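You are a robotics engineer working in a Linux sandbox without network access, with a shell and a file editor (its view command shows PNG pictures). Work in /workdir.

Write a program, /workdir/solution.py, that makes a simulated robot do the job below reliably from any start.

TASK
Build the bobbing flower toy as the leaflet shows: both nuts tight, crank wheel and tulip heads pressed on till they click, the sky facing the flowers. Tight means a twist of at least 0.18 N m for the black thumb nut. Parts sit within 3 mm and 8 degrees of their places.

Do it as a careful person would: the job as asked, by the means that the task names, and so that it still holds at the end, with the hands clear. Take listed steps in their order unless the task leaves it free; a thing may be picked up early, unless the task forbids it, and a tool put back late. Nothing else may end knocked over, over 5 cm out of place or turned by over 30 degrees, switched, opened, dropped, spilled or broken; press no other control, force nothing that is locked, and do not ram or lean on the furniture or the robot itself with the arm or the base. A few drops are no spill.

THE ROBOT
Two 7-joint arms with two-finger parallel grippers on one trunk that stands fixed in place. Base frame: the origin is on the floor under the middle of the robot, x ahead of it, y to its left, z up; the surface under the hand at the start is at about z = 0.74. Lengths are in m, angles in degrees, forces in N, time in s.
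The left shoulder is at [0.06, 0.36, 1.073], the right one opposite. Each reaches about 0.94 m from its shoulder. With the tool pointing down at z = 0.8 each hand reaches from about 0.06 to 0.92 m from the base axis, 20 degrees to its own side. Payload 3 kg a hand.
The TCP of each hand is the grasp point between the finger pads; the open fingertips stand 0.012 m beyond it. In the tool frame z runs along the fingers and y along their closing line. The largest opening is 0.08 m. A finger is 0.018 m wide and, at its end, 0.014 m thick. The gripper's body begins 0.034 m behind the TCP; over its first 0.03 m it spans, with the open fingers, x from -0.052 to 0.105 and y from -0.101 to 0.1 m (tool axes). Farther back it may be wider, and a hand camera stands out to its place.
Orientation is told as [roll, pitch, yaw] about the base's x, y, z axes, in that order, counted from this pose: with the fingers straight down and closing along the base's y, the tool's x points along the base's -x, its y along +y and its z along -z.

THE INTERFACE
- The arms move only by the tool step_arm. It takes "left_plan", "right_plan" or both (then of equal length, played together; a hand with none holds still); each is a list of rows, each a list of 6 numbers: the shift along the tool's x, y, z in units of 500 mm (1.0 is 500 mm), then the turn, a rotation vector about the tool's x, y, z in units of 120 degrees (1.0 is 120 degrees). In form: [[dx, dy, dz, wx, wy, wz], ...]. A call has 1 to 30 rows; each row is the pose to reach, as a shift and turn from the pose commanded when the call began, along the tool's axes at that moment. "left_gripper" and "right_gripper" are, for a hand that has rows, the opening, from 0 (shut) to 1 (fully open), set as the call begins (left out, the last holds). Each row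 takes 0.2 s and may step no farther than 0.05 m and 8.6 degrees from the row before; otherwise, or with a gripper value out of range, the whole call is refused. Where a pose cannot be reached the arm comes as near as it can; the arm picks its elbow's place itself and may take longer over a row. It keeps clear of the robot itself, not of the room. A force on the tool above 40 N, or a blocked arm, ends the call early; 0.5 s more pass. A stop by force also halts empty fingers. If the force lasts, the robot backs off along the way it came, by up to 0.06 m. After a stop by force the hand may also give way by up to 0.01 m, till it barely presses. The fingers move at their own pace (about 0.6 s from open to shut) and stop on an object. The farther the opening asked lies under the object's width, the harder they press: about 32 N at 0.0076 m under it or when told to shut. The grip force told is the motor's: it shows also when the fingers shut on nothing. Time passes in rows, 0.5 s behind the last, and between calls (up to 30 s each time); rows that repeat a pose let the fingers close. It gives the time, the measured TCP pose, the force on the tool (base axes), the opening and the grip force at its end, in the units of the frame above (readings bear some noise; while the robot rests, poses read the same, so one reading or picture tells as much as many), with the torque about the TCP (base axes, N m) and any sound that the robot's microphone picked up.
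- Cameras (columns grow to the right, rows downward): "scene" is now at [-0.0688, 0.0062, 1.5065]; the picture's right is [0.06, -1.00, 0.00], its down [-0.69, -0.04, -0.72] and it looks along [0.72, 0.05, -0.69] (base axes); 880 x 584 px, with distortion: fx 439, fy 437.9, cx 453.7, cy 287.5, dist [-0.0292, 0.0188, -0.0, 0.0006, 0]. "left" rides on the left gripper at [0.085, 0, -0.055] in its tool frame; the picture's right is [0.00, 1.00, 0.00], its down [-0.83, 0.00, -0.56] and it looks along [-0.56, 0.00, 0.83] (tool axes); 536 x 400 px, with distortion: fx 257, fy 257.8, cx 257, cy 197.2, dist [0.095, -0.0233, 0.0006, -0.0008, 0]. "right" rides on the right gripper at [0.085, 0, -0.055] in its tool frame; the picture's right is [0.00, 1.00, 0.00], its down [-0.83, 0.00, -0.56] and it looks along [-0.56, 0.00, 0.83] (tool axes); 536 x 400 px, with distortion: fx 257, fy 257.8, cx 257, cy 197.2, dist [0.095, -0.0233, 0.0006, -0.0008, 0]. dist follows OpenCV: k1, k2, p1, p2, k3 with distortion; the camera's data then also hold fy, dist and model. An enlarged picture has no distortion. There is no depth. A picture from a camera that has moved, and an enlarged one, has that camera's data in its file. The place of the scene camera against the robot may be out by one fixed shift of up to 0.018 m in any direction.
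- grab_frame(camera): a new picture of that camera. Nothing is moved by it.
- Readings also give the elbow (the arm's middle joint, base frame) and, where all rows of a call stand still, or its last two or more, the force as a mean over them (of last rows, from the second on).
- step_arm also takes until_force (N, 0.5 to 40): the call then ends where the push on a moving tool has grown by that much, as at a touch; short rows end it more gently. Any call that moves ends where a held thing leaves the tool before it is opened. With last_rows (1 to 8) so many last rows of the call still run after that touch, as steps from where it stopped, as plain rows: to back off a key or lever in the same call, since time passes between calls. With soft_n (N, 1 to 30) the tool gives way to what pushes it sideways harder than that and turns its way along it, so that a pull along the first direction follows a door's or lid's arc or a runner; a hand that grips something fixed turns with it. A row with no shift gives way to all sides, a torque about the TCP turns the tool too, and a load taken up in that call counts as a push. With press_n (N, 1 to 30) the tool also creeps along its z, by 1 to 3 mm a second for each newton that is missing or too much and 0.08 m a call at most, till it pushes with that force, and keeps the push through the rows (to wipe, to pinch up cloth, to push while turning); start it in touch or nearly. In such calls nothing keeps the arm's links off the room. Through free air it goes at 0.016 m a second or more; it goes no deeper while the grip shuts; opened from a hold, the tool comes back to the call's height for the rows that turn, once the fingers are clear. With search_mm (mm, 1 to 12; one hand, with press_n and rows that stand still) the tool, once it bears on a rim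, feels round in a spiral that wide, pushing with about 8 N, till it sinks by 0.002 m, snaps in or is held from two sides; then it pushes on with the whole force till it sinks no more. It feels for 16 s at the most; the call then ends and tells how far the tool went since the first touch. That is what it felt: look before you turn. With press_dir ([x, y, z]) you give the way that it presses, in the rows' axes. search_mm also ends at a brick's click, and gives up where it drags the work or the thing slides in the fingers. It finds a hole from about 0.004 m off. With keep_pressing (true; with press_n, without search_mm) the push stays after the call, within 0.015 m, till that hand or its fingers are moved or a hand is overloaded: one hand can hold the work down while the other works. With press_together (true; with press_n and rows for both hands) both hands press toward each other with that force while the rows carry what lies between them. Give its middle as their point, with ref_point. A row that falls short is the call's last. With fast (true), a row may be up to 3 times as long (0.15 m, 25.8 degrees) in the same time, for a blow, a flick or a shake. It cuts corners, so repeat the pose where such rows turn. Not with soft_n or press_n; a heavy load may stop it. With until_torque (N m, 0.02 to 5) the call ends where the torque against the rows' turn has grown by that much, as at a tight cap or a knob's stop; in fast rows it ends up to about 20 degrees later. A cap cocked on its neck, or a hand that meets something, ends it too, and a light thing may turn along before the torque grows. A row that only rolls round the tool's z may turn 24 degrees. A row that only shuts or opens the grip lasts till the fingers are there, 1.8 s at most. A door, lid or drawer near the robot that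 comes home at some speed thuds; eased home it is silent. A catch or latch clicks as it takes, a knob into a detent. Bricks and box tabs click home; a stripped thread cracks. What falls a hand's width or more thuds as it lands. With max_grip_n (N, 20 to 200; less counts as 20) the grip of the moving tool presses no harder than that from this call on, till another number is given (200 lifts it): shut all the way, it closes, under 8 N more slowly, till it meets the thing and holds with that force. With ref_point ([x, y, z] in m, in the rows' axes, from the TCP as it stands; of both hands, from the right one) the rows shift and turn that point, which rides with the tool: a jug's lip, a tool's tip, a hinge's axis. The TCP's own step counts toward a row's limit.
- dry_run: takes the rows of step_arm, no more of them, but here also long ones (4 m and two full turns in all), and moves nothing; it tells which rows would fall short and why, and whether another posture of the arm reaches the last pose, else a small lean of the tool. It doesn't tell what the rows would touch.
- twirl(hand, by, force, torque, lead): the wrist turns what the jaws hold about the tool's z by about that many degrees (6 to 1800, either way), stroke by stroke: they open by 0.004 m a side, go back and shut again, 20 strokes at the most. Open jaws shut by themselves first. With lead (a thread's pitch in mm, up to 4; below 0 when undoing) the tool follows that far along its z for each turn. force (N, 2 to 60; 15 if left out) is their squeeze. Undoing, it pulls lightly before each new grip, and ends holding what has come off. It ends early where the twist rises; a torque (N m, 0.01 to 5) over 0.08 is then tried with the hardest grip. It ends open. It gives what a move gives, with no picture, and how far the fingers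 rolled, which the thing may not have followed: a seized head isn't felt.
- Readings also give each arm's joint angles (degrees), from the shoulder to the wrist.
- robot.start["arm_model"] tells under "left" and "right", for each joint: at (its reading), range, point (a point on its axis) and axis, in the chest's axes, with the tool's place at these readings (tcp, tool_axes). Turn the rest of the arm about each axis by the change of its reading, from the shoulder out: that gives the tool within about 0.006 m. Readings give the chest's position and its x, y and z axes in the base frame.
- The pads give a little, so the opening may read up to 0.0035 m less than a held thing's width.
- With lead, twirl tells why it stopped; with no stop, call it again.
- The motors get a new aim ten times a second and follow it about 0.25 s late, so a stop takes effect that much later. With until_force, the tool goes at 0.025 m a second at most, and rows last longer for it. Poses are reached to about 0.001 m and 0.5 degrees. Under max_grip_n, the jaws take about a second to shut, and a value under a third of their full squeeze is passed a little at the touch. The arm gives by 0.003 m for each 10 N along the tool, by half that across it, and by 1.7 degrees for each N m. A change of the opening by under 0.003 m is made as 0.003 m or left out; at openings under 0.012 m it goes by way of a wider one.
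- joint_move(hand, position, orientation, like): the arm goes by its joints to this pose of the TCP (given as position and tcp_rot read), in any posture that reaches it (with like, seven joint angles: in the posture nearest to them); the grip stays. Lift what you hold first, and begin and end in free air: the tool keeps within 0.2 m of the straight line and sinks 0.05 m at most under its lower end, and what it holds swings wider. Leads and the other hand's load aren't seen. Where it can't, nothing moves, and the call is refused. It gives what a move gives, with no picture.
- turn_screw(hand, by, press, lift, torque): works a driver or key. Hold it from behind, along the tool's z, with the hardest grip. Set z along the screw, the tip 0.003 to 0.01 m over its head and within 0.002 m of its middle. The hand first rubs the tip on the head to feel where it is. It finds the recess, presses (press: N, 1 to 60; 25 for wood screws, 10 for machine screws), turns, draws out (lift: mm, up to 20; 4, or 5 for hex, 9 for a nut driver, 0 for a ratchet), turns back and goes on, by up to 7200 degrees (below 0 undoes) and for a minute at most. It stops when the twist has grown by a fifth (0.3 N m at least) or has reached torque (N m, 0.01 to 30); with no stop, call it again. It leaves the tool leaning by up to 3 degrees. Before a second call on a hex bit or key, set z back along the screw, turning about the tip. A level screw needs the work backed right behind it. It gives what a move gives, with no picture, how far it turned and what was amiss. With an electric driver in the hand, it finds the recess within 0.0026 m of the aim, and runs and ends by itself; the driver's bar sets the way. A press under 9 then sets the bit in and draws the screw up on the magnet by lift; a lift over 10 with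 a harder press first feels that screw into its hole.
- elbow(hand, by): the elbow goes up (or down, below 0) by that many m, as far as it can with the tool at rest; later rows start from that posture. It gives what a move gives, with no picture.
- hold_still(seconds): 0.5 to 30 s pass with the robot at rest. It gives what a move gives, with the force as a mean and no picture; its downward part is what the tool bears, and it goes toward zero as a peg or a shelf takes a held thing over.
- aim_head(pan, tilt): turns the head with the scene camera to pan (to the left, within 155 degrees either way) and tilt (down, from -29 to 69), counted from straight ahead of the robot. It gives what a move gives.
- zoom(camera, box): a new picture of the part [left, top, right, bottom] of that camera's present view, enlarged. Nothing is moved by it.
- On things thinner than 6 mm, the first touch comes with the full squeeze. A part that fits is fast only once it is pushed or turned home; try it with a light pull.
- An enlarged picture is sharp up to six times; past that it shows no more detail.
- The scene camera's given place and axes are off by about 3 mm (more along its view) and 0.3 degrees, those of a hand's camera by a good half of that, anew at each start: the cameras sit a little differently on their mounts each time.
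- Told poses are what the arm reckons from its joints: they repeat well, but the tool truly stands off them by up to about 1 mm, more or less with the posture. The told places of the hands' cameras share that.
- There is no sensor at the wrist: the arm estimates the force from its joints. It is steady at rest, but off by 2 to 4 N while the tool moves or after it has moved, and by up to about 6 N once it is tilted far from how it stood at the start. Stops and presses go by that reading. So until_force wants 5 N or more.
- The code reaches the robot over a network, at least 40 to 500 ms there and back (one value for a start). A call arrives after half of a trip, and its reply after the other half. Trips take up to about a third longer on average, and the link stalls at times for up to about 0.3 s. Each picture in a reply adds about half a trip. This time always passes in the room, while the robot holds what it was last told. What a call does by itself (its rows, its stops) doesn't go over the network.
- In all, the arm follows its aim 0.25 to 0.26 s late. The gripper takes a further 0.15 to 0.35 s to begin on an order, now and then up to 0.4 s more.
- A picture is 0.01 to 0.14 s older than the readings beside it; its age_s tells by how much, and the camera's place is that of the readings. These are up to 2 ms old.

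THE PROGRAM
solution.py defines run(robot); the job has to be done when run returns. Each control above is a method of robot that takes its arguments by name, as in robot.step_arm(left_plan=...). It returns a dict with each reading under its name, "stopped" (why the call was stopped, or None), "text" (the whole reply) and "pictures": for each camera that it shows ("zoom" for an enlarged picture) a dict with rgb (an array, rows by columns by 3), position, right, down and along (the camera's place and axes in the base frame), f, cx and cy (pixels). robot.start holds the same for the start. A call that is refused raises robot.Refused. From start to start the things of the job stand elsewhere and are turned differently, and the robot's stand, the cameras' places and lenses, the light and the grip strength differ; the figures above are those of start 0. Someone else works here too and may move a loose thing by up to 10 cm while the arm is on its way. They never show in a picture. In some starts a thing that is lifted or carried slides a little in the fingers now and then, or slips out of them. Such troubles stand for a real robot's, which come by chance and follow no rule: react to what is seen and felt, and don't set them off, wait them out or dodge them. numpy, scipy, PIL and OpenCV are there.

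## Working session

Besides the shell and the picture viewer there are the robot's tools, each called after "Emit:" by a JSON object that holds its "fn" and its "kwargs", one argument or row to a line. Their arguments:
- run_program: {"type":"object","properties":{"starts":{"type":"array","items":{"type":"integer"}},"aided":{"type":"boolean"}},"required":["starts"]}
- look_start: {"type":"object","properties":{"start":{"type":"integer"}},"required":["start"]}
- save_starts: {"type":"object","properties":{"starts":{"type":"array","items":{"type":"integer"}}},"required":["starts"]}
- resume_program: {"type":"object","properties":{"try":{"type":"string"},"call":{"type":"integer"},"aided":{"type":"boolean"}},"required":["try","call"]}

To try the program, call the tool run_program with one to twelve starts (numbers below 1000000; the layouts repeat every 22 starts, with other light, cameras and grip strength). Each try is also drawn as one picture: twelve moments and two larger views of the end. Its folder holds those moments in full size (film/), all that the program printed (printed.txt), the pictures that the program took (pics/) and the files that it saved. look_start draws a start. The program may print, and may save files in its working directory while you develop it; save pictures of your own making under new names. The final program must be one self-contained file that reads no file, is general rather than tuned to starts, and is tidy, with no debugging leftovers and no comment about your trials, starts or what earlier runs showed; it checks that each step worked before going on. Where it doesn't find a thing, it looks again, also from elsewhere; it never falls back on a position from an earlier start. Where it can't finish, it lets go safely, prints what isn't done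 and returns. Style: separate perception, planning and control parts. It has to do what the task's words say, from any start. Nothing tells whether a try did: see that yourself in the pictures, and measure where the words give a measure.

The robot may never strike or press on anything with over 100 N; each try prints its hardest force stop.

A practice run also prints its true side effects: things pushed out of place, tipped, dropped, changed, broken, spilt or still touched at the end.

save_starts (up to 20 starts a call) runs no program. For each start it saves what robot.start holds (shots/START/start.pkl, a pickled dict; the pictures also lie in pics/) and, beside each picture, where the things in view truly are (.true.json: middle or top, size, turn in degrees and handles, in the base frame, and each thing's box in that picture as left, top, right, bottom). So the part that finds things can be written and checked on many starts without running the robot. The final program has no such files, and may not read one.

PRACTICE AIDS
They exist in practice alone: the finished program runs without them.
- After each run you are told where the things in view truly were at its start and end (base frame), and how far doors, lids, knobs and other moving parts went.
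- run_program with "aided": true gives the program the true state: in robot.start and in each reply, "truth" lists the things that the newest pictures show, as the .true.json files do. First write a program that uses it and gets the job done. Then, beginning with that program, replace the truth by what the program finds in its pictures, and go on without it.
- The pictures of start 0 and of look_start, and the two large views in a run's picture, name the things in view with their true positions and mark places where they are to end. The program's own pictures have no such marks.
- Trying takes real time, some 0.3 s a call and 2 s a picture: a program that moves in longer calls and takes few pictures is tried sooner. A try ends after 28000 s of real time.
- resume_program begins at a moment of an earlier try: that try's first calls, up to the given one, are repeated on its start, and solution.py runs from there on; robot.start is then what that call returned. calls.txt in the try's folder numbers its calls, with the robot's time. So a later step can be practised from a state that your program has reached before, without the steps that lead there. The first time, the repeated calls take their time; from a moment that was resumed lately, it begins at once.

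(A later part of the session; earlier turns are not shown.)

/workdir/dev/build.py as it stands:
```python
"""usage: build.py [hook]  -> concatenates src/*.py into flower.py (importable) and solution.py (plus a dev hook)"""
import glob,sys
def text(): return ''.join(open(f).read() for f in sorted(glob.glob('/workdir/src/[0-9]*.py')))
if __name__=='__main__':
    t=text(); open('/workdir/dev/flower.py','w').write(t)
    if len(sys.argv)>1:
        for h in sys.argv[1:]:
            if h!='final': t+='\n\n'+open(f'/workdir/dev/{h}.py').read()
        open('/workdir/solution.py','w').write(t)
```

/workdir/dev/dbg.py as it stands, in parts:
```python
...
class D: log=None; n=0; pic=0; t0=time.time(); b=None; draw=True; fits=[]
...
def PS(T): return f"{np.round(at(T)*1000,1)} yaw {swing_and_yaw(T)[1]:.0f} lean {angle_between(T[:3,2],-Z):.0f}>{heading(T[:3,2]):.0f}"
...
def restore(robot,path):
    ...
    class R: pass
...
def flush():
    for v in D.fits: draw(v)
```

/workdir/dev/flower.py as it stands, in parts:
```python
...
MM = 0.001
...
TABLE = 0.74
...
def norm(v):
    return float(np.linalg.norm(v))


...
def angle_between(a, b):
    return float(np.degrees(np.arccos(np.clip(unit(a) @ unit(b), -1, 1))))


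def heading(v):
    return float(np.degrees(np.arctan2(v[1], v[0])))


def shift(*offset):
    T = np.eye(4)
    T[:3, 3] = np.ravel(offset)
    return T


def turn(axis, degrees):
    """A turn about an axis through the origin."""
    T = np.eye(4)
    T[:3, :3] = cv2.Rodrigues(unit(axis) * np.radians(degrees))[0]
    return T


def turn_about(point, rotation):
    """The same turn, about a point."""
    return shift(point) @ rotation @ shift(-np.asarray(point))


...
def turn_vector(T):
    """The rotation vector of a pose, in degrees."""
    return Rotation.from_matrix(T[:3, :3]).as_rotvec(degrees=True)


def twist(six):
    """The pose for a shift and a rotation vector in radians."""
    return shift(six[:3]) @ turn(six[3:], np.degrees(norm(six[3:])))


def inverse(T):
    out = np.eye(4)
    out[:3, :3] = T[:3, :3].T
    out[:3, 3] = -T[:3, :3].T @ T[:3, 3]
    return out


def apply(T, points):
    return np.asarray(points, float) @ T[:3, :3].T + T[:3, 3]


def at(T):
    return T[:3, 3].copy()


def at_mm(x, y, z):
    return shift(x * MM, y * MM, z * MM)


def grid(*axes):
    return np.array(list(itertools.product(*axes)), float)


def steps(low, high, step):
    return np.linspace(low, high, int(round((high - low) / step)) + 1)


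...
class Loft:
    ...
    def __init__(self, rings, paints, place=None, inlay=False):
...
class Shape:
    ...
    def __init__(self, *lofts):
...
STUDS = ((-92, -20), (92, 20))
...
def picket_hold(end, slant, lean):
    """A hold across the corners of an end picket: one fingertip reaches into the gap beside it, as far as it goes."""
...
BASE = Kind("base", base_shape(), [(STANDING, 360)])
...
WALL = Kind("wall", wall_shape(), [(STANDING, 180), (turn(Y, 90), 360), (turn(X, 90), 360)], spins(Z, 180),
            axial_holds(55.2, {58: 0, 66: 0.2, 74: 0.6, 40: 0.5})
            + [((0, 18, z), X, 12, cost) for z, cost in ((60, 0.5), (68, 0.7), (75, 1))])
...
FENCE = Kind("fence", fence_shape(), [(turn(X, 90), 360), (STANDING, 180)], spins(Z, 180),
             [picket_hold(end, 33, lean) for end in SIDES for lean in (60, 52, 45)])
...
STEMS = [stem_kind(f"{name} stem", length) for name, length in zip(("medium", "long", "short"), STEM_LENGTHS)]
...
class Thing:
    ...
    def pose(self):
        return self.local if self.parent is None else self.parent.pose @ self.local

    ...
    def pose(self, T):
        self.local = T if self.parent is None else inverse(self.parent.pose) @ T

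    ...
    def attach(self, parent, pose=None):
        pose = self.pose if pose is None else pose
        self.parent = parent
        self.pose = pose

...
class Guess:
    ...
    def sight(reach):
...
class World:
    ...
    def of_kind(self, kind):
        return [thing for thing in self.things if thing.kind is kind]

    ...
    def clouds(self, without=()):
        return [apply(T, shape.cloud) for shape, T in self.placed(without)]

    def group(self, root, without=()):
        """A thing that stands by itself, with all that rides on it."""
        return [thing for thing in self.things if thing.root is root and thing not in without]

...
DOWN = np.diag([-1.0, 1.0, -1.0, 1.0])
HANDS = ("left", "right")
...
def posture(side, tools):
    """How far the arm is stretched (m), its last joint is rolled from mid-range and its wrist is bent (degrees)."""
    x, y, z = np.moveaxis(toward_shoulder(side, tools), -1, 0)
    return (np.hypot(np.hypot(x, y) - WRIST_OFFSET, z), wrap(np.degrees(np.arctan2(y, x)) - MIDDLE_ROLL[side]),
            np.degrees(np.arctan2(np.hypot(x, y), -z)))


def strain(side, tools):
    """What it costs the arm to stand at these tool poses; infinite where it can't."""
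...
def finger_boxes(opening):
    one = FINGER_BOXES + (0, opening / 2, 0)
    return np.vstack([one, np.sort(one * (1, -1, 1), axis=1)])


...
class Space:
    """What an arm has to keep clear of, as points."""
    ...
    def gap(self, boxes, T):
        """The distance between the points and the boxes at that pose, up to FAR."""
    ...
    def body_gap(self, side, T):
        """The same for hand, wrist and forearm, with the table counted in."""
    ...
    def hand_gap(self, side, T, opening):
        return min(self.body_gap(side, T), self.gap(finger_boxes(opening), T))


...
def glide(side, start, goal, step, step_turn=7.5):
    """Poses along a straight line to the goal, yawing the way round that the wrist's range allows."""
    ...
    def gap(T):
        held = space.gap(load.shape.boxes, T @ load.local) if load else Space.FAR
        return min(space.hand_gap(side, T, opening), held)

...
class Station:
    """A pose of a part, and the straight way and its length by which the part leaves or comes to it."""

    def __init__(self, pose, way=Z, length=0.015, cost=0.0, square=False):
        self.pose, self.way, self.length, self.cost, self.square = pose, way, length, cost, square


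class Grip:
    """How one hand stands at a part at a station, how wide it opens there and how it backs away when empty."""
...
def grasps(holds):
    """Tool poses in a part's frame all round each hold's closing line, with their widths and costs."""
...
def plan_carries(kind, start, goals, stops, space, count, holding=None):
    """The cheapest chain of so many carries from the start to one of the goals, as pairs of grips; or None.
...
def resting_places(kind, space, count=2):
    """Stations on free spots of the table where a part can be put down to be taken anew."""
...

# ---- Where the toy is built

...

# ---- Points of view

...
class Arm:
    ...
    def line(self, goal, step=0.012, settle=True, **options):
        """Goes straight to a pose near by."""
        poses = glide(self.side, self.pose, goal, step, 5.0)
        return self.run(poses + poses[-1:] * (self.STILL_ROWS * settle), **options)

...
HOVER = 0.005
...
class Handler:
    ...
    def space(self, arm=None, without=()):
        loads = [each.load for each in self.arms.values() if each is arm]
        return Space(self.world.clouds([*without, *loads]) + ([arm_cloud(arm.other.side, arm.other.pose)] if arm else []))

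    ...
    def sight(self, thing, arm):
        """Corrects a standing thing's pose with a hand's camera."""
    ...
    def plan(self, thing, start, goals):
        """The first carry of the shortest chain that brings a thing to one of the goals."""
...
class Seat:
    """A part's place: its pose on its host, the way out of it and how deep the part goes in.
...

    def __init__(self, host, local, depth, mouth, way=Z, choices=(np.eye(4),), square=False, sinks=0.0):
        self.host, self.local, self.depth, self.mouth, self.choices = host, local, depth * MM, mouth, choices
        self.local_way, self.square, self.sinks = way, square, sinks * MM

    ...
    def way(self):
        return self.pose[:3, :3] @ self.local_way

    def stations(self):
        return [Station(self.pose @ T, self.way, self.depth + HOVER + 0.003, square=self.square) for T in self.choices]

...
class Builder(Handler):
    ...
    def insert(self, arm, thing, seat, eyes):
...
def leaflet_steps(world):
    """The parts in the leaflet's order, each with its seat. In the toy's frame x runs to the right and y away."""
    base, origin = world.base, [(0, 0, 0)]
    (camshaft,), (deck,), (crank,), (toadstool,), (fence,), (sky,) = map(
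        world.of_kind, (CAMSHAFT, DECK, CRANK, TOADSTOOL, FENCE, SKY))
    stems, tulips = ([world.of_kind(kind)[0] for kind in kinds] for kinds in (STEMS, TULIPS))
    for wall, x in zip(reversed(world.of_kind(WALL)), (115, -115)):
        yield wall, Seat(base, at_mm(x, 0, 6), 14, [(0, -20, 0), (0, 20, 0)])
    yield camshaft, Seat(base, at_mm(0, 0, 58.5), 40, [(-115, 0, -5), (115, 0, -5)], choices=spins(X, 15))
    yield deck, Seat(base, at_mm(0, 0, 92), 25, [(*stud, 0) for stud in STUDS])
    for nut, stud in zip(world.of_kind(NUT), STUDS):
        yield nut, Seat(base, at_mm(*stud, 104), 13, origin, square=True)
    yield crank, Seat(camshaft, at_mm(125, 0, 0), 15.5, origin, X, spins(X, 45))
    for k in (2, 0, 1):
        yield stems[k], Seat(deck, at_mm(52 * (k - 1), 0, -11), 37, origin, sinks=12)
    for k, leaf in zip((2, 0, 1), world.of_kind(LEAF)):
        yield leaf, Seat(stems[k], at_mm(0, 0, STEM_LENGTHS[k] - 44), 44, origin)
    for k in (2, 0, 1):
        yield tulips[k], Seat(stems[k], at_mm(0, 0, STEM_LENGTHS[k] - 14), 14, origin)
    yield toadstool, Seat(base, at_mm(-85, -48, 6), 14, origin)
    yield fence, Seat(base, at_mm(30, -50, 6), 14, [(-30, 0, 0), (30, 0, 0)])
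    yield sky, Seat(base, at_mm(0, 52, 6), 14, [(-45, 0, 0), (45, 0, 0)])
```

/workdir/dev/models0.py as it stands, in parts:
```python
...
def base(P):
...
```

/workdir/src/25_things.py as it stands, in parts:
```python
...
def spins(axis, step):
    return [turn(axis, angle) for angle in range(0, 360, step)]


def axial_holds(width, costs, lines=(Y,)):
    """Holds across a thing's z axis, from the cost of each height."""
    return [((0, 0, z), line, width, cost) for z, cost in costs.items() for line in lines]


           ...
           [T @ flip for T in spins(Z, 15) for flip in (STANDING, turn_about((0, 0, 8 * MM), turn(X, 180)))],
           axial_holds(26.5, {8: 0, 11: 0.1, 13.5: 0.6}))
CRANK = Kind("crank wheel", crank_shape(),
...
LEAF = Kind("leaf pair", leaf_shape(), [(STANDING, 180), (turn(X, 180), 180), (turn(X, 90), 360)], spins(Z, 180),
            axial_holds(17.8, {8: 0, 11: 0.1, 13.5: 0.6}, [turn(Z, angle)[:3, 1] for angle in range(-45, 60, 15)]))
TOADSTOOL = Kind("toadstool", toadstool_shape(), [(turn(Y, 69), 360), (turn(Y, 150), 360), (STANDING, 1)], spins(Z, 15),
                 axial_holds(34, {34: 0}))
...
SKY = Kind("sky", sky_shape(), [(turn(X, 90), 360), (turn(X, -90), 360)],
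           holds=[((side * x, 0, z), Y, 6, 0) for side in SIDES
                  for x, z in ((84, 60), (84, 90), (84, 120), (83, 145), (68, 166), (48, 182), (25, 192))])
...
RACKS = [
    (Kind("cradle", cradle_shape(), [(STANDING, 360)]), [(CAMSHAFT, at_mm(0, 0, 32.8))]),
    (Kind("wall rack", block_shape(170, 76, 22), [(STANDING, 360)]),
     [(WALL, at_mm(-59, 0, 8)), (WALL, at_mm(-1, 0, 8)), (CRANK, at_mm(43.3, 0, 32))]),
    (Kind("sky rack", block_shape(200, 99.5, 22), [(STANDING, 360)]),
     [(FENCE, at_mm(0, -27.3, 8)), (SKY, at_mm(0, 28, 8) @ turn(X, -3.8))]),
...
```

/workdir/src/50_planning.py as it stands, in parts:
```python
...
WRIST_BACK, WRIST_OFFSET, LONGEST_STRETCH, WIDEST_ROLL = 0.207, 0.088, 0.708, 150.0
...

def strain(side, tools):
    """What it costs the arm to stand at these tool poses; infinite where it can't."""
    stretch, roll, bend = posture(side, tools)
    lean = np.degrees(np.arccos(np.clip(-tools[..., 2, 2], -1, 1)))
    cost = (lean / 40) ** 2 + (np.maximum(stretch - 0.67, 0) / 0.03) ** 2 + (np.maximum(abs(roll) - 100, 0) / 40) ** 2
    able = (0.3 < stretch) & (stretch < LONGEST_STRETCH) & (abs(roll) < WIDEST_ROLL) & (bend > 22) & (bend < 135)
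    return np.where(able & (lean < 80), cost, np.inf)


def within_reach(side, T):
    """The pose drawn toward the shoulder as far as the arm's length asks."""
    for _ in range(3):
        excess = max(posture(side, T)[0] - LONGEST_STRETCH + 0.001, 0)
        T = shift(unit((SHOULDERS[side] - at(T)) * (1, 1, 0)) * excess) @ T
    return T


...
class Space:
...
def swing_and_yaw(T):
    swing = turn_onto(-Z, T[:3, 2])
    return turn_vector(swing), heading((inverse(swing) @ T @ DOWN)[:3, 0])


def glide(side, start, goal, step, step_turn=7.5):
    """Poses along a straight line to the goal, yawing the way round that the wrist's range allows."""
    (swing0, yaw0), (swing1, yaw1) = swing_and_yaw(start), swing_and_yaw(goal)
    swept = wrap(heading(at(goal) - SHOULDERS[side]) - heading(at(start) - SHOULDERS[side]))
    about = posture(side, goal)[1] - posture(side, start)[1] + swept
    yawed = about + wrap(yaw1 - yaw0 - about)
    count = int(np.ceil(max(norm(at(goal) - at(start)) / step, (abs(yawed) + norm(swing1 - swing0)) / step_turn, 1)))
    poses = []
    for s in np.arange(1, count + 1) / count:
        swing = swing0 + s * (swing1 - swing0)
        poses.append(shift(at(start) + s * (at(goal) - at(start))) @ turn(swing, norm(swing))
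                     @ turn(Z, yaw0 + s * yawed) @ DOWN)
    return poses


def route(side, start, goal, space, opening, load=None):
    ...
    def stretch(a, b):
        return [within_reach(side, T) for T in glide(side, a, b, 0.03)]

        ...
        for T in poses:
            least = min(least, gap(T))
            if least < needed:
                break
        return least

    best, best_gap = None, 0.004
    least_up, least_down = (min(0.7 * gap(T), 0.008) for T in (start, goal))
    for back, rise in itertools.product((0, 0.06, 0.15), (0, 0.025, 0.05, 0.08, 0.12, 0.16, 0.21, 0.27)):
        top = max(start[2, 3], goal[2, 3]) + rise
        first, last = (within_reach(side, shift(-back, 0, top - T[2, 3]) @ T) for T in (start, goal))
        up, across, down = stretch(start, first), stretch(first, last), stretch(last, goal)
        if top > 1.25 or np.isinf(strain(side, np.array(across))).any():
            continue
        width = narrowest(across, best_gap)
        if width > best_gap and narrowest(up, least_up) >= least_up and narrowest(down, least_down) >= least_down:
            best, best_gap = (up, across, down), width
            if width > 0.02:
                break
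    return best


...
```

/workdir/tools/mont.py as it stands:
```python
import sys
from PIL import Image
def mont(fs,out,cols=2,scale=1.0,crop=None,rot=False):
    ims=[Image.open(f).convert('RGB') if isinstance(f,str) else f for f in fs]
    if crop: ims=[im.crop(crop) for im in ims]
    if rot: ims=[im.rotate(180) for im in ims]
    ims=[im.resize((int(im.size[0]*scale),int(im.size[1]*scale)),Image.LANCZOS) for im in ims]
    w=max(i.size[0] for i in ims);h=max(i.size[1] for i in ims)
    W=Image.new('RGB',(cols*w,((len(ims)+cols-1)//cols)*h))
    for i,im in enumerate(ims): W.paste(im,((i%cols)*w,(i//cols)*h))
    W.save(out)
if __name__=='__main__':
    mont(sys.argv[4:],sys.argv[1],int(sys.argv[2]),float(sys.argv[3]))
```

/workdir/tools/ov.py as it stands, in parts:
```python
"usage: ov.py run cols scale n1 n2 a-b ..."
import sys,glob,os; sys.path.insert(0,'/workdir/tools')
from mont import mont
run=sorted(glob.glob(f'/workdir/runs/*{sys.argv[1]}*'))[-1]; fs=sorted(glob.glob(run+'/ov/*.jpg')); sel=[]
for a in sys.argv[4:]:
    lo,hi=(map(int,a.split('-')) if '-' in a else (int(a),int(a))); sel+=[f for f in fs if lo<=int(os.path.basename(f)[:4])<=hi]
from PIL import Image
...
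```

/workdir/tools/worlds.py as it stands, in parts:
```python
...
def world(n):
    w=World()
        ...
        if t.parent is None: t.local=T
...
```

```bash
cd /workdir && cat > tools/cp.py <<'E'
"offline Builder from a checkpoint: cp(path)"
import sys,glob; sys.path.insert(0,'/workdir/dev')
import os; os.makedirs('/tmp/off',exist_ok=True); os.chdir('/tmp/off')
exec(open('/workdir/dev/flower.py').read()+open('/workdir/dev/dbg.py').read())
def LOG(*a): print(*a)
class Fake: start=None
def cp(run,tag): return restore(Fake(),sorted(glob.glob(f'/workdir/runs/*{run}*/cp_{tag}.pkl'))[-1])
E
cat > /tmp/d2.py <<'E'
exec(open('/workdir/tools/cp.py').read())
b=cp('014_start0','survey'); w=b.world
t=w.of_kind(FENCE)[0]; FENCE.holds=[picket_hold(-1,33,60),picket_hold(1,33,60)]
pick,_=b.plan(t,Station(t.pose,length=.02),[Station(shift(0,0,.03)@t.pose)])
arm=b.arms['left']; G=shift(pick.back)@pick.tool; sp=b.space(arm)
for T in glide('left',arm.pose,shift(0,0,1-G[2,3])@G,.03)[::2]+glide('left',shift(0,0,1-G[2,3])@G,G,.03): print(PS(T),np.round(posture('left',T),2),strain('left',T),sp.hand_gap('left',T,.02))
E
python /tmp/d2.py
```

```text
plan fence
  -> plan 
      pick left [803.5 437.4 787.8] yaw 141 lean 60>-39 open 35 back [-37.  30.  28.] cost 1.0 in-part [-66.  -9.  40.]
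      place left [803.5 437.4 817.8] yaw 141 lean 60>-39 open 35 back [-37.  30.  28.] cost 1.0 in-part [-66.  -9.  40.] 0.8s
[ 411.2  546.6 1000.8] yaw -20 lean 2>-38 [  0.33  -2.84 108.13] 0.0018549283225219768 0.029999999329447746
[ 434.9  541.3 1000.7] yaw -9 lean 6>-39 [  0.35   9.32 105.91] 0.01962863493649977 0.029999999329447746
[ 458.6  536.  1000.7] yaw 2 lean 9>-39 [  0.36  21.24 103.51] 0.05623747477469651 0.029999999329447746
[ 482.3  530.8 1000.6] yaw 12 lean 13>-39 [  0.37  32.92 100.94] 0.11168144783711176 0.029999999329447746
[ 506.   525.5 1000.6] yaw 23 lean 17>-39 [ 0.38 44.35 98.24] 0.18596055412374618 0.029999999329447746
[ 529.7  520.3 1000.5] yaw 34 lean 21>-39 [ 0.39 55.54 95.43] 0.2790747936345991 0.029999999329447746
[ 553.4  515.  1000.5] yaw 45 lean 25>-39 [ 0.4  66.48 92.54] 0.3910241663696712 0.029999999329447746
[ 577.1  509.7 1000.4] yaw 55 lean 29>-39 [ 0.41 77.19 89.58] 0.5218086723289611 0.029999999329447746
[ 600.8  504.5 1000.4] yaw 66 lean 33>-39 [ 0.43 87.64 86.58] 0.6714283115124705 0.029999999329447746
[ 624.5  499.2 1000.3] yaw 77 lean 37>-39 [ 0.44 97.84 83.57] 0.839883083920199 0.029999999329447746
[ 648.2  493.9 1000.3] yaw 87 lean 41>-39 [  0.45 107.79  80.57] 1.0650874386037876 0.029999999329447746
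[ 671.9  488.7 1000.2] yaw 98 lean 44>-39 [  0.47 117.47  77.6 ] 1.4241351339751038 0.029999999329447746
[ 695.6  483.4 1000.2] yaw 109 lean 48>-39 [  0.48 126.89  74.68] 1.9101910682042689 0.029999999329447746
[ 719.3  478.1 1000.1] yaw 119 lean 52>-39 [  0.5  136.03  71.86] 2.513429857990269 0.029999999329447746
[ 743.   472.9 1000.1] yaw 130 lean 56>-39 [  0.51 144.89  69.15] 3.2240033223046343 0.029999999329447746
[ 766.7  467.6 1000. ] yaw 141 lean 60>-39 [  0.53 153.46  66.59] inf 0.029999999329447746
[766.7 467.6 973.6] yaw 141 lean 60>-39 [  0.53 151.21  65.2 ] inf 0.029999999329447746
[766.7 467.6 947.2] yaw 141 lean 60>-39 [  0.53 148.92  63.84] 3.7416683747997483 0.029999999329447746
[766.7 467.6 920.8] yaw 141 lean 60>-39 [  0.54 146.57  62.53] 3.601901319625802 0.029999999329447746
[766.7 467.6 894.5] yaw 141 lean 60>-39 [  0.54 144.19  61.26] 3.4668223724231186 0.029999999329447746
[766.7 467.6 868.1] yaw 141 lean 60>-39 [  0.54 141.78  60.05] 3.337168763853237 0.029999999329447746
[766.7 467.6 841.7] yaw 141 lean 60>-39 [  0.55 139.34  58.9 ] 3.2136245991777246 0.029999999329447746
[766.7 467.6 815.3] yaw 141 lean 60>-39 [  0.56 136.89  57.81] 3.0968015465516654 0.029999999329447746
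```

```bash
cd /workdir && python - <<'E'
p='/workdir/src/50_planning.py'; s=open(p).read()
s=s.replace('''def strain(side, tools):
    """What it costs the arm to stand at these tool poses; infinite where it can't."""''','''def strain(side, tools, widest_roll=WIDEST_ROLL):
    """What it costs the arm to stand at these tool poses; infinite where it can't."""''')
s=s.replace("(abs(roll) < WIDEST_ROLL) & (bend > 22)","(abs(roll) < widest_roll) & (bend > 22)")
s=s.replace('''    for back, rise in itertools.product((0, 0.06, 0.15), (0, 0.025, 0.05, 0.08, 0.12, 0.16, 0.21, 0.27)):
        top = max(start[2, 3], goal[2, 3]) + rise
        first, last = (within_reach(side, shift(-back, 0, top - T[2, 3]) @ T) for T in (start, goal))
        up, across, down = stretch(start, first), stretch(first, last), stretch(last, goal)
        if top > 1.25 or np.isinf(strain(side, np.array(across))).any():
            continue
''','''    for righting, back, rise in itertools.product((0, 0.5), (0, 0.06, 0.15), (0, 0.025, 0.05, 0.08, 0.12, 0.16, 0.21, 0.27)):
        top = max(start[2, 3], goal[2, 3]) + rise
        first, last = (within_reach(side, shift(-back, 0, top - T[2, 3]) @ righted(T, righting)) for T in (start, goal))
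        up, across, down = stretch(start, first), stretch(first, last), stretch(last, goal)
        if top > 1.25 or np.isinf(strain(side, np.array(across), WIDEST_ROLL + 10)).any():
            continue
''')
s=s.replace('''def glide(side''','''def righted(T, share):
    """The tool with that share of its lean taken back."""
    swing = swing_and_yaw(T)[0]
    return turn_about(at(T), turn(swing, -share * norm(swing))) @ T


def glide(side''')
open(p,'w').write(s)
E
python dev/build.py dbg t3
```

```text
(no output)
```

Emit:
{"fn": "resume_program", "kwargs": {
  "try": "014_start0",
  "call": 16
}}

```text
start 0: the program ran to its end; ended at 65 s after 16 calls; force stops 0; side effects: toy fence is still touched; picture: runs/018_start0/film.png
truly, at the start (base frame, m): crank toy base middle [0.785, 0.074, 0.798], turned -91.0 degrees; blue side wall middle [0.634, 0.351, 0.791], turned -95.0 degrees; blue side wall middle [0.628, 0.293, 0.791], turned -95.0 degrees; camshaft middle [0.658, 0.033, 0.773], turned 99.0 degrees; green deck middle [0.579, 0.025, 0.753], turned -91.0 degrees; medium green stem middle [0.867, -0.256, 0.809], turned -90.0 degrees; leaf pair middle [0.739, -0.136, 0.747], turned -75.0 degrees; long green stem middle [0.867, -0.164, 0.821], turned -90.0 degrees; leaf pair middle [0.551, -0.146, 0.747], turned -109.0 degrees; short green stem middle [0.867, -0.21, 0.798], turned -90.0 degrees; leaf pair middle [0.624, -0.319, 0.747], turned -56.0 degrees; red toadstool middle [0.867, -0.118, 0.784], turned -90.0 degrees; white fence middle [0.805, 0.37, 0.775], turned -97.0 degrees; sky board middle [0.867, 0.363, 0.852], turned -97.0 degrees; black thumb nut middle [0.627, -0.156, 0.748], turned -71.0 degrees; black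 thumb nut middle [0.619, -0.235, 0.748], turned -107.0 degrees
truly, at the end (base frame, m): crank toy base middle [0.785, 0.074, 0.798], turned -91.0 degrees; blue side wall middle [0.634, 0.351, 0.791], turned -95.0 degrees; blue side wall middle [0.628, 0.293, 0.791], turned -95.0 degrees; camshaft middle [0.658, 0.033, 0.773], turned 99.0 degrees; green deck middle [0.579, 0.025, 0.753], turned -91.0 degrees; medium green stem middle [0.867, -0.256, 0.809], turned -90.0 degrees; leaf pair middle [0.739, -0.136, 0.747], turned -75.0 degrees; long green stem middle [0.867, -0.164, 0.821], turned -90.0 degrees; leaf pair middle [0.551, -0.146, 0.747], turned -109.0 degrees; short green stem middle [0.867, -0.21, 0.798], turned -90.0 degrees; leaf pair middle [0.624, -0.319, 0.747], turned -56.0 degrees; red toadstool middle [0.867, -0.118, 0.784], turned -90.0 degrees; white fence middle [0.807, 0.371, 0.836], turned -95.0 degrees; sky board middle [0.867, 0.363, 0.852], turned -97.0 degrees; black thumb nut middle [0.627, -0.156, 0.748], turned -71.0 degrees; black thumb nut middle [0.619, -0.235, 0.748], turned -107.0 degrees
```

```bash
cd /workdir && cat runs/018_start0/log.txt | cut -c1-300; python tools/ov.py 018 3 0.8
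```

```text
[16 1s] plan fence
[16 2s]   -> plan 
      pick left [803.5 437.4 787.8] yaw 141 lean 60>-39 open 35 back [-37.  30.  28.] cost 1.0 in-part [-66.  -9.  40.]
      place left [803.5 437.4 817.8] yaw 141 lean 60>-39 open 35 back [-37.  30.  28.] cost 1.0 in-part [-66.  -9.  40.] 0.8s
[16 2s] take fence
[17 4s]   step_arm left 23 {'left_gripper': 0.254} [ 648.7  494.7 1000.9] yaw 88 lean 40>-39 F [0.5 0.7 1.5] o 19.9  
[18 5s]   step_arm left 21 {} [766.9 466.9 815.7] yaw 140 lean 60>-39 F [ 1.4  0.  -2.6] o 19.9  
[19 5s]     fit [19] grp s0.76 n130 d[ 1.2 -0.9 -0.6 -0.  -0.1 -0.4] {}
[19 5s]     fit [19] fence s0.97 n118 d[-0.9  0.8  2.8  0.6  0.6  0.2] {}
[20 6s]   step_arm left 1 {} [774.4 462.5 812.4] yaw 141 lean 59>-40 F [-0.6  0.3 -2.2] o 19.9  
[21 6s]   step_arm left 7 {'until_force': 8} [804.2 436.7 790.7] yaw 140 lean 59>-40 F [-0.8 -0.5 -0.1] o 19.9  
[22 7s]     fit [22] grp s0.82 n114 d[ 0.1  0.3 -0.   0.1 -0.1 -0.1] {}
[22 7s]     fit [22] fence s0.99 n92 d[ 0.1 -0.3  0.1 -0.3 -0.4 -0. ] {}
[23 7s]   step_arm left 1 {'left_gripper': 0.0} [804.2 436.8 790.6] yaw 140 lean 59>-40 F [-0.8 -0.6  0.1] o 11.9  
[24 8s]   step_arm left 4 {} [804.2 436.8 811. ] yaw 140 lean 59>-40 F [ 0.2 -0.5 -2.6] o 11.9  
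[25 9s]     fit [25] fence s0.99 n109 d[ 0.1  0.3 -0.   0.1  0.  -0.1] {}
[25 9s] held [805.4 371.2 771.2] yaw -96 lean 0>135
[26 9s]     fit [26] fence s0.97 n109 d[-0.1 -0.1  0.9 -0.2 -0.3  0. ] {}
[27 10s]   step_arm left 7 {} [753.9 436.4 910.3] yaw 140 lean 59>-40 F [ 1.3 -0.4 -0.9] o 11.9  
[28 11s]   step_arm left 7 {} [804.  437.1 831.2] yaw 140 lean 59>-40 F [ 0.4 -1.4  0.3] o 11.9  
[29 12s]     fit [29] fence s1.00 n107 d[ 0.1  0.3  0.   1.2 -1.  -0.9] {}
[29 12s] held [806.2 371.6 790.8] yaw -95 lean 1>147
[30 12s]     fit [30] fence s0.97 n108 d[-0.2 -0.   1.5 -0.3 -0.3 -0.1] {}
[31 13s]   step_arm left 7 {} [754.1 436.6 931.3] yaw 140 lean 59>-40 F [ 0.9  0.7 -1.2] o 11.9  
[32 14s]   step_arm left 7 {} [803.9 436.9 851.4] yaw 140 lean 59>-40 F [-1.4  1.4 -2.7] o 11.9  
/workdir/runs/018_start0 6
```

View /workdir/pics/a.png

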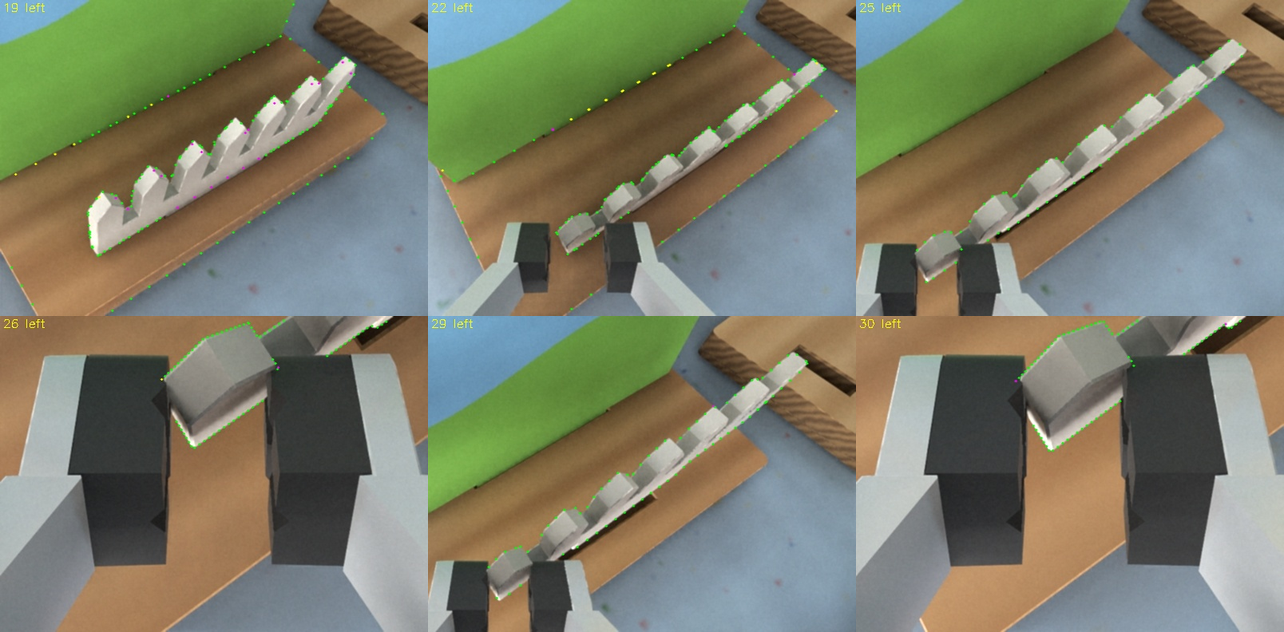

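```bash
cd /workdir; cat > dev/t3.py <<'E'
def run(robot):
    b=restore(robot,'/workdir/runs/014_start0/cp_survey.pkl'); w=b.world; arm=b.arms['left']; R=w.racks[2]; D.n=23
    try:
        for k in range(5):
            arm.line(shift(-.012,0,0)@arm.pose,.003); R.pose=shift(-.01,0,0)@R.pose
            b.sight(R,arm); LOG('rack',at(R.pose)*1000,heading(R.pose[:3,0]))
    except Mishap as e: print('MISHAP',e)
    finally: flush()
E
python dev/build.py dbg t3
```

```text
(no output)
```

Emit:
{"fn": "resume_program", "kwargs": {
  "try": "018_start0",
  "call": 23
}}

```text
start 0: the program ran to its end; ended at 67 s after 9 calls; force stops 0; side effects: none; picture: runs/019_start0/film.png
truly, at the start (base frame, m): crank toy base middle [0.785, 0.074, 0.798], turned -91.0 degrees; blue side wall middle [0.634, 0.351, 0.791], turned -95.0 degrees; blue side wall middle [0.628, 0.293, 0.791], turned -95.0 degrees; camshaft middle [0.658, 0.033, 0.773], turned 99.0 degrees; green deck middle [0.579, 0.025, 0.753], turned -91.0 degrees; medium green stem middle [0.867, -0.256, 0.809], turned -90.0 degrees; leaf pair middle [0.739, -0.136, 0.747], turned -75.0 degrees; long green stem middle [0.867, -0.164, 0.821], turned -90.0 degrees; leaf pair middle [0.551, -0.146, 0.747], turned -109.0 degrees; short green stem middle [0.867, -0.21, 0.798], turned -90.0 degrees; leaf pair middle [0.624, -0.319, 0.747], turned -56.0 degrees; red toadstool middle [0.867, -0.118, 0.784], turned -90.0 degrees; white fence middle [0.805, 0.37, 0.775], turned -97.0 degrees; sky board middle [0.867, 0.363, 0.852], turned -97.0 degrees; black thumb nut middle [0.627, -0.156, 0.748], turned -71.0 degrees; black thumb nut middle [0.619, -0.235, 0.748], turned -107.0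 degrees
truly, at the end (base frame, m): crank toy base middle [0.785, 0.074, 0.798], turned -91.0 degrees; blue side wall middle [0.634, 0.351, 0.791], turned -95.0 degrees; blue side wall middle [0.628, 0.293, 0.791], turned -95.0 degrees; camshaft middle [0.658, 0.033, 0.773], turned 99.0 degrees; green deck middle [0.579, 0.025, 0.753], turned -91.0 degrees; medium green stem middle [0.867, -0.256, 0.809], turned -90.0 degrees; leaf pair middle [0.739, -0.136, 0.747], turned -75.0 degrees; long green stem middle [0.867, -0.164, 0.821], turned -90.0 degrees; leaf pair middle [0.551, -0.146, 0.747], turned -109.0 degrees; short green stem middle [0.867, -0.21, 0.798], turned -90.0 degrees; leaf pair middle [0.624, -0.319, 0.747], turned -56.0 degrees; red toadstool middle [0.867, -0.118, 0.784], turned -90.0 degrees; white fence middle [0.775, 0.362, 0.775], turned -80.0 degrees; sky board middle [0.835, 0.373, 0.852], turned -80.0 degrees; black thumb nut middle [0.627, -0.156, 0.748], turned -71.0 degrees; black thumb nut middle [0.619, -0.235, 0.748], turned -107.0 degrees
MISHAP the left arm was stopped: stopped in row 4 (left hand): the held thing left the tool; the commanded pose is now the measured one
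```

```bash
cd /workdir && cat runs/019_start0/log.txt | cut -c1-200; python tools/ov.py 019 3 0.6
```

```text
[24 8s]   step_arm left 8 {} [793.2 436.3 791.1] yaw 140 lean 59>-40 F [ 3.  -0.8 -0.5] o 11.9  
[25 9s]     fit [25] grp s0.79 n113 d[ 4.4 -1.  -0.6 -0.   0.   3.3] {}
[25 9s] rack [826.21 367.06 739.7 ] -93.08088692603015
[26 10s]   step_arm left 8 {} [780.4 436.6 790.7] yaw 140 lean 59>-40 F [ 2.  -0.9 -1.1] o 11.5  
[27 11s]     fit [27] grp s0.73 n105 d[ 1.5  1.6 -0.2 -0.1 -0.   3.7] {}
[27 11s] rack [817.79 368.39 739.5 ] -89.33631696448381
[28 12s]   step_arm left 8 {} [768.6 436.1 791. ] yaw 140 lean 59>-40 F [ 2.6  1.1 -1.6] o 11.2  
[29 12s]     fit [29] grp s0.78 n104 d[ 2.5  0.5 -0.3 -0.1 -0.   3.6] {}
[29 12s] rack [810.34 368.78 739.19] -85.78214659714699
[30 13s]   step_arm left 8 {} [756.7 436.4 790.8] yaw 140 lean 59>-40 F [ 1.8 -0.6 -0.4] o 10.9  
[31 14s]     fit [31] grp s0.72 n92 d[ 2.4  2.4 -0.  -0.   0.   4.1] {}
[31 14s] rack [802.73 371.03 739.17] -81.70666564010797
[32 15s]   step_arm left 8 {} [747.8 436.6 790.4] yaw 140 lean 59>-40 F [ 1.4  0.3 -0.9] o 0.0 STOP stopped in row 4 (left hand): the held thing left the tool; the commanded pose is now the measured o
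/workdir/runs/019_start0 4
```

```bash
cd /workdir; python - <<'E'
p='/workdir/src/50_planning.py'; s=open(p).read()
a=s.index("# ---- Where the toy is built"); b=s.index("# ---- Points of view")
s=s[:a]+'''# ---- Sliding things within reach

def nudged(T, back, aside, yaw):
    """Poses on the table up to so far toward the robot, to either side and turned."""
    return np.array([shift(x, y, 0) @ turn_about(at(T), turn(Z, angle)) @ T
                     for x, y, angle in grid(steps(-back, 0, 0.005), steps(-aside, aside, 0.01), steps(-yaw, yaw, 3))])


def roomy_pose(shape, start, poses, costs, space):
    """The cheapest of the poses to which a thing can slide without touching anything; room around it counts too."""
    taken = np.unique(np.round(space.points[space.heights < TABLE + 0.1, :2] / 0.003), axis=0) * 0.003

    def room(T):
        outside = np.maximum(abs((taken - T[:2, 3]) @ T[:2, :2]) - shape.boxes[0, 1, :2], 0)
        return np.sqrt((outside ** 2).sum(axis=1).min())

    best, least, needed = start, np.inf, min(room(start) - 0.001, 0.006)
    for k in np.argsort(costs):
        if costs[k] >= least:
            break
        cost = costs[k] + (max(0.015 - room(poses[k]), 0) / 0.006) ** 2
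        if cost < least and all(room(between(start, poses[k], share)) > needed for share in steps(0.2, 1, 0.2)):
            best, least = poses[k], cost
    return best


def building_site(base, space):
    """A free pose for the toy at which each hand reaches its stud from above, and the left one the sky's slot."""
    poses = nudged(base, 0.12, 0.06, 24)
    costs = np.linalg.norm(poses[:, :2, 3] - base[:2, 3], axis=1) * 5 + (poses[:, 0, 0] / 0.25) ** 2
    for side, T in [*zip(HANDS, (at_mm(*stud, 135) for stud in STUDS)), ("left", at_mm(-170, 52, 150))]:
        costs += (np.maximum(posture(side, poses @ T @ DOWN)[0] - 0.665, 0) / 0.012) ** 2
    return roomy_pose(BASE.shape, base, poses, costs, space)


def giving_way(rack, space):
    """A pose for a rack, hardly off its own, that leaves the most room behind it."""
    poses = nudged(rack.pose, 0.04, 0.01, 15)
    costs = (poses @ np.append(rack.shape.corners, np.ones((8, 1)), axis=1).T)[:, 0].max(axis=1) / 0.004
    return roomy_pose(rack.shape, rack.pose, poses, costs + abs(poses[:, 1, 3] - rack.pose[1, 3]) / 0.01, space)


'''+s[b:]
s=s.replace('''    def __init__(self, pose, way=Z, length=0.015, cost=0.0, square=False):
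        self.pose, self.way, self.length, self.cost, self.square = pose, way, length, cost, square''',
'''    def __init__(self, pose, way=Z, length=0.015, cost=0.0, square=False, short=0.0):
        self.pose, self.way, self.length, self.cost, self.square, self.short = pose, way, length, cost, square, short''')
s=s.replace('''    """A pose of a part, and the straight way and its length by which the part leaves or comes to it."""''',
'''    """A pose of a part, and the straight way and its length by which the part leaves or comes to it.

    Square: the fingers have to point along that way. Short: how far the part has yet to drop from there."""''')
open(p,'w').write(s)
p='/workdir/src/10_geometry.py'; s=open(p).read()
s=s.replace('''def apply(T''','''def between(a, b, share):
    """The pose that lies at that share of the way from a to b."""
    change = inverse(a) @ b
    return a @ twist(share * np.append(at(change), np.radians(turn_vector(change))))


def apply(T''')
open(p,'w').write(s)
p='/workdir/src/70_job.py'; s=open(p).read()
s=s.replace('''way=Z, choices=(np.eye(4),), square=False, sinks=0.0):''','''way=Z, choices=(np.eye(4),), square=False, sinks=0.0, drops=(0,)):''')
s=s.replace('''        self.local_way, self.square, self.sinks = way, square, sinks * MM''','''        self.local_way, self.square, self.sinks, self.drops = way, square, sinks * MM, np.array(drops) * MM''')
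s=s.replace('''        return [Station(self.pose @ T, self.way, self.depth + HOVER + 0.003, square=self.square) for T in self.choices]''',
'''        return [Station(shift(self.way * drop) @ self.pose @ T, self.way, self.depth - drop + HOVER + 0.003,
                        drop / self.depth * 2, self.square, drop) for T in self.choices for drop in self.drops]''')
open(p,'w').write(s)
p='/workdir/src/80_steps.py'; s=open(p).read()
s=s.replace("for wall, x in zip(reversed(world.of_kind(WALL)), (115, -115)):","for wall, x in zip(world.of_kind(WALL), (-115, 115)):")
s=s.replace("STEM_LENGTHS[k] - 44), 44, origin)","STEM_LENGTHS[k] - 44), 44, origin, drops=(0, 10, 20, 28))")
s=s.replace('''    yield toadstool, Seat(base, at_mm(-85, -48, 6), 14, origin)
    yield fence, Seat(base, at_mm(30, -50, 6), 14, [(-30, 0, 0), (30, 0, 0)])
''','''    yield fence, Seat(base, at_mm(30, -50, 6), 14, [(-30, 0, 0), (30, 0, 0)], drops=(0, 5))
    yield toadstool, Seat(base, at_mm(-85, -48, 6), 14, origin, drops=(0, 5))
''')
s=s.replace("[(-45, 0, 0), (45, 0, 0)])","[(-45, 0, 0), (45, 0, 0)], drops=(0, 5))")
open(p,'w').write(s)
E
cat > tools/dry.py <<'E'
import sys,time; sys.path.insert(0,'/workdir/tools')
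from worlds import *
import flower
def PS(T): return f"{angle_between(T[:3,2],-Z):.0f}>{heading(T[:3,2]):.0f}"
def site(w):
    old=w.base.pose; w.base.pose=building_site(old,Space(w.clouds(w.group(w.base)))); T=w.base.pose
    return f"<{at(T)[:2].round(3).tolist()} {heading(T[:3,0]):.0f} d{norm(at(T)-at(old))*1000:.0f} "+'/'.join(f"{posture(s,T@at_mm(*st,135)@DOWN)[0]:.3f}" for s,st in zip(HANDS,STUDS))+'>'
def dry(n,verbose=False,only=None):
    w=world(n); out=[f"{n}:"]
    for k,(th,seat) in enumerate(leaflet_steps(w)):
        t=time.time(); ch=None
        if k==1: site(w)
        if k==4: w.racks[0].pose=giving_way(w.racks[0],Space(w.clouds([w.racks[0]]))); out.append(site(w))
        if only and k not in only:
            th.attach(seat.host,seat.pose)
            if th.kind in STEMS: th.pose=shift(0,0,-.006)@th.pose
            continue
        space=Space(w.clouds([th])); stops=resting_places(th.kind,space)
        for c in(1,2):
            ch=plan_carries(th.kind,Station(th.pose,length=.035 if th.parent else .015),seat.stations(),stops,space,c)
            if ch: break
        nm=''.join(x[:3] for x in th.kind.name.split()[:1])
        if ch: m=nm+':'+''.join(a.side[0].upper() for a,b in ch)+(f'({sum(a.cost+b.cost for a,b in ch):.0f})' if sum(a.cost+b.cost for a,b in ch)>1.5 else '')+(f'v{ch[-1][1].station.short*1000:.0f}' if ch[-1][1].station.short else '')
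        else: m=nm+':---'
        if verbose: print(m,f'{time.time()-t:.1f}s',[(PS(a.tool),round(a.cost,1),PS(b.tool),round(b.cost,1),(at(inverse(b.station.pose)@b.tool)*1000).round().tolist()) for a,b in ch or []])
        elif time.time()-t>6: m+=f'[{time.time()-t:.0f}s]'
        out.append(m); th.attach(seat.host,shift(-seat.way*ch[-1][1].station.short)@ch[-1][1].station.pose if ch else seat.pose)
        if th.kind in STEMS: th.pose=shift(0,0,-.006)@th.pose
    print(' '.join(out),flush=True); return w
if __name__=='__main__':
    for n in sys.argv[1:]: dry(int(n),len(sys.argv)==2)
E
python dev/build.py && python tools/dry.py 0
```

```text
wal:L 1.6s [('0>175', 0.0, '0>179', 0.0, [0.0, 18.0, 60.0])]
wal:L 5.4s [('15>-5', 0.0, '15>5', 0.0, [0.0, -18.0, 68.0])]
cam:L 0.2s [('0>-81', 0.0, '0>-85', 0.0, [-26.0, -0.0, 0.0])]
dec:L 0.2s [('0>-91', 0.0, '0>-85', 0.0, [0.0, 0.0, 14.0])]
nut:L(3) 1.6s [('0>-71', 0.0, '0>-94', 2.6, [0.0, 0.0, 13.0])]
nut:R(3) 1.2s [('0>-32', 0.0, '0>-19', 2.6, [0.0, 0.0, 13.0])]
cra:LR(2) 11.4s [('0>-95', 2.3, '0>-45', 0.0, [9.0, 0.0, 4.0]), ('30>135', 0.0, '30>86', 0.0, [14.0, 0.0, 4.0])]
sho:R 2.3s [('45>0', 0.5, '45>-4', 0.0, [0.0, 0.0, 73.0])]
med:R 0.1s [('15>15', 0.0, '15>41', 0.0, [0.0, 0.0, 104.0])]
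lon:R 0.2s [('15>15', 0.0, '15>-4', 0.0, [0.0, 0.0, 128.0])]
lea:--- 2.8s []
lea:Lv10 1.8s [('0>-79', 0.0, '0>-64', 0.5, [0.0, 0.0, 13.0])]
lea:RLv10 4.9s [('0>109', 0.0, '0>30', 0.0, [0.0, 0.0, 13.0]), ('0>-150', 0.0, '0>-109', 0.5, [0.0, 0.0, 13.0])]
pur:R 0.1s [('0>-8', 0.0, '0>41', 0.0, [0.0, 0.0, 14.0])]
red:R 0.1s [('15>102', 0.0, '15>41', 0.0, [0.0, 0.0, 18.0])]
yel:R 0.2s [('15>93', 0.0, '15>41', 0.0, [0.0, 0.0, 18.0])]
fen:LL(5) 2.5s [('60>-40', 1.0, '60>12', 1.0, [66.0, 9.0, 40.0]), ('52>-102', 1.1, '52>29', 2.0, [66.0, -9.0, 41.0])]
toa:R(2)v5 3.0s [('45>45', 0.5, '45>-4', np.float64(1.8), [0.0, 0.0, 34.0])]
sky:--- 0.1s []
0: wal:L wal:L cam:L dec:L <[0.73, 0.054] -94 d30 0.602/0.667> nut:L(3) nut:R(3) cra:LR(2) sho:R med:R lon:R lea:--- lea:Lv10 lea:RLv10 pur:R red:R yel:R fen:LL(5) toa:R(2)v5 sky:---
```

```bash
cd /workdir && python - <<'E'
p='/workdir/src/25_things.py'; s=open(p).read()
s=s.replace("axial_holds(26.5, {8: 0, 11: 0.1, 13.5: 0.6})","axial_holds(26.5, {8: 0, 12: 0, 16: 0.1})")
s=s.replace("axial_holds(17.8, {8: 0, 11: 0.1, 13.5: 0.6}, [turn(Z, angle)[:3, 1] for angle in range(-45, 60, 15)]))",
"axial_holds(17.8, {8: 0, 14: 0.1}) + axial_holds(17.8, {17.5: 0.6}, [T[:3, 1] for T in spins(Z, 15)[:12]]))")
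open(p,'w').write(s)
E
python dev/build.py; cat > /tmp/d3.py <<'E'
import sys; sys.path.insert(0,'/workdir/tools')
from dry import *
def why(th,st,space,poses,widths):
    own=Space([apply(st.pose,th.shape.cloud)])
    for P,wd in zip(poses,widths):
        T=st.pose@P; s=strain('left',T)
        if np.isfinite(s):
            g=Grip('left',T,wd,st,space,own); print('   ',PS(T),'camup' if T[2,0]>0 else 'camdown',np.round(posture('left',T),2),round(float(s),1),'cost',round(g.cost,1),'body',round(space.body_gap('left',T)*1e3,1),'own',[round(own.gap(finger_boxes(wd+x),T)*1e3,1) for x in(.007,.013,.022)])
for n in map(int,sys.argv[1:]):
    w=dry(n,only=[99]); th=w.of_kind(FENCE)[0]; seat=[s for t,s in leaflet_steps(w) if t is th][0]
    for k in(TOADSTOOL,SKY): w.of_kind(k)[0].attach(w.racks[3 if k is TOADSTOOL else 2],w.racks[3 if k is TOADSTOOL else 2].pose@[T for kk,T in RACKS[3 if k is TOADSTOOL else 2][1] if kk is k][0])
    th.attach(w.racks[2],w.racks[2].pose@RACKS[2][1][0][1]); space=Space(w.clouds([th])); poses,widths,_=grasps(FENCE.holds)
    print('rack'); why(th,Station(th.pose,length=.035),space,poses,widths); print('toy'); why(th,seat.stations()[0],space,poses,widths)
E
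python /tmp/d3.py 0
```

```text
0: <[0.73, 0.054] -94 d30 0.602/0.667>
rack
    60>-40 camup [  0.59 136.41  54.26] 3.1 cost 1.0 body 23.6 own [0.7, 0.7, 3.0]
    60>-40 camdown [  0.59 -43.59  54.26] 2.3 cost inf body -22.4 own [0.7, 0.7, 3.0]
    52>-40 camup [  0.59 145.21  55.28] 3.0 cost 1.1 body 30.0 own [1.3, 1.3, 2.9]
    52>-40 camdown [  0.59 -34.79  55.28] 1.7 cost inf body -6.9 own [1.3, 1.3, 2.9]
    45>-40 camdown [  0.6  -27.62  57.29] 1.3 cost 1.0 body 7.4 own [0.9, 0.9, 2.9]
    60>26 camup [  0.56 -55.55  37.77] 2.3 cost inf body 0.0 own [0.7, 0.7, 3.0]
    60>26 camdown [  0.56 124.45  37.77] 2.6 cost inf body -22.4 own [0.7, 0.7, 3.0]
    52>26 camup [  0.56 -69.14  40.87] 1.7 cost inf body 0.0 own [1.3, 1.3, 2.9]
    52>26 camdown [  0.56 110.86  40.87] 1.8 cost inf body -6.9 own [1.3, 1.3, 2.9]
    45>26 camup [  0.56 -78.83  45.17] 1.3 cost inf body 0.0 own [0.9, 0.9, 2.9]
    45>26 camdown [  0.56 101.17  45.17] 1.3 cost inf body 0.0 own [0.9, 0.9, 2.9]
toy
    52>-37 camdown [ 0.5   3.15 26.  ] 1.7 cost inf body -8.9 own [1.3, 1.3, 2.9]
    45>-37 camdown [ 0.5  13.76 33.62] 1.3 cost inf body 0.0 own [0.9, 0.9, 2.9]
    60>29 camup [  0.6  -37.81  70.56] 2.2 cost inf body 1.5 own [0.7, 0.7, 3.0]
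    60>29 camdown [  0.6  142.19  70.56] 3.4 cost inf body -24.4 own [0.7, 0.7, 3.0]
    52>29 camup [  0.6  -43.35  69.94] 1.7 cost 2.0 body 4.4 own [1.3, 1.3, 2.9]
    52>29 camdown [  0.6  136.65  69.94] 2.5 cost inf body -8.9 own [1.3, 1.3, 2.9]
    45>29 camup [  0.6  -48.24  70.09] 1.3 cost 2.3 body 8.0 own [0.9, 0.9, 2.9]
    45>29 camdown [  0.6  131.76  70.09] 1.9 cost 2.3 body 5.4 own [0.9, 0.9, 2.9]
```

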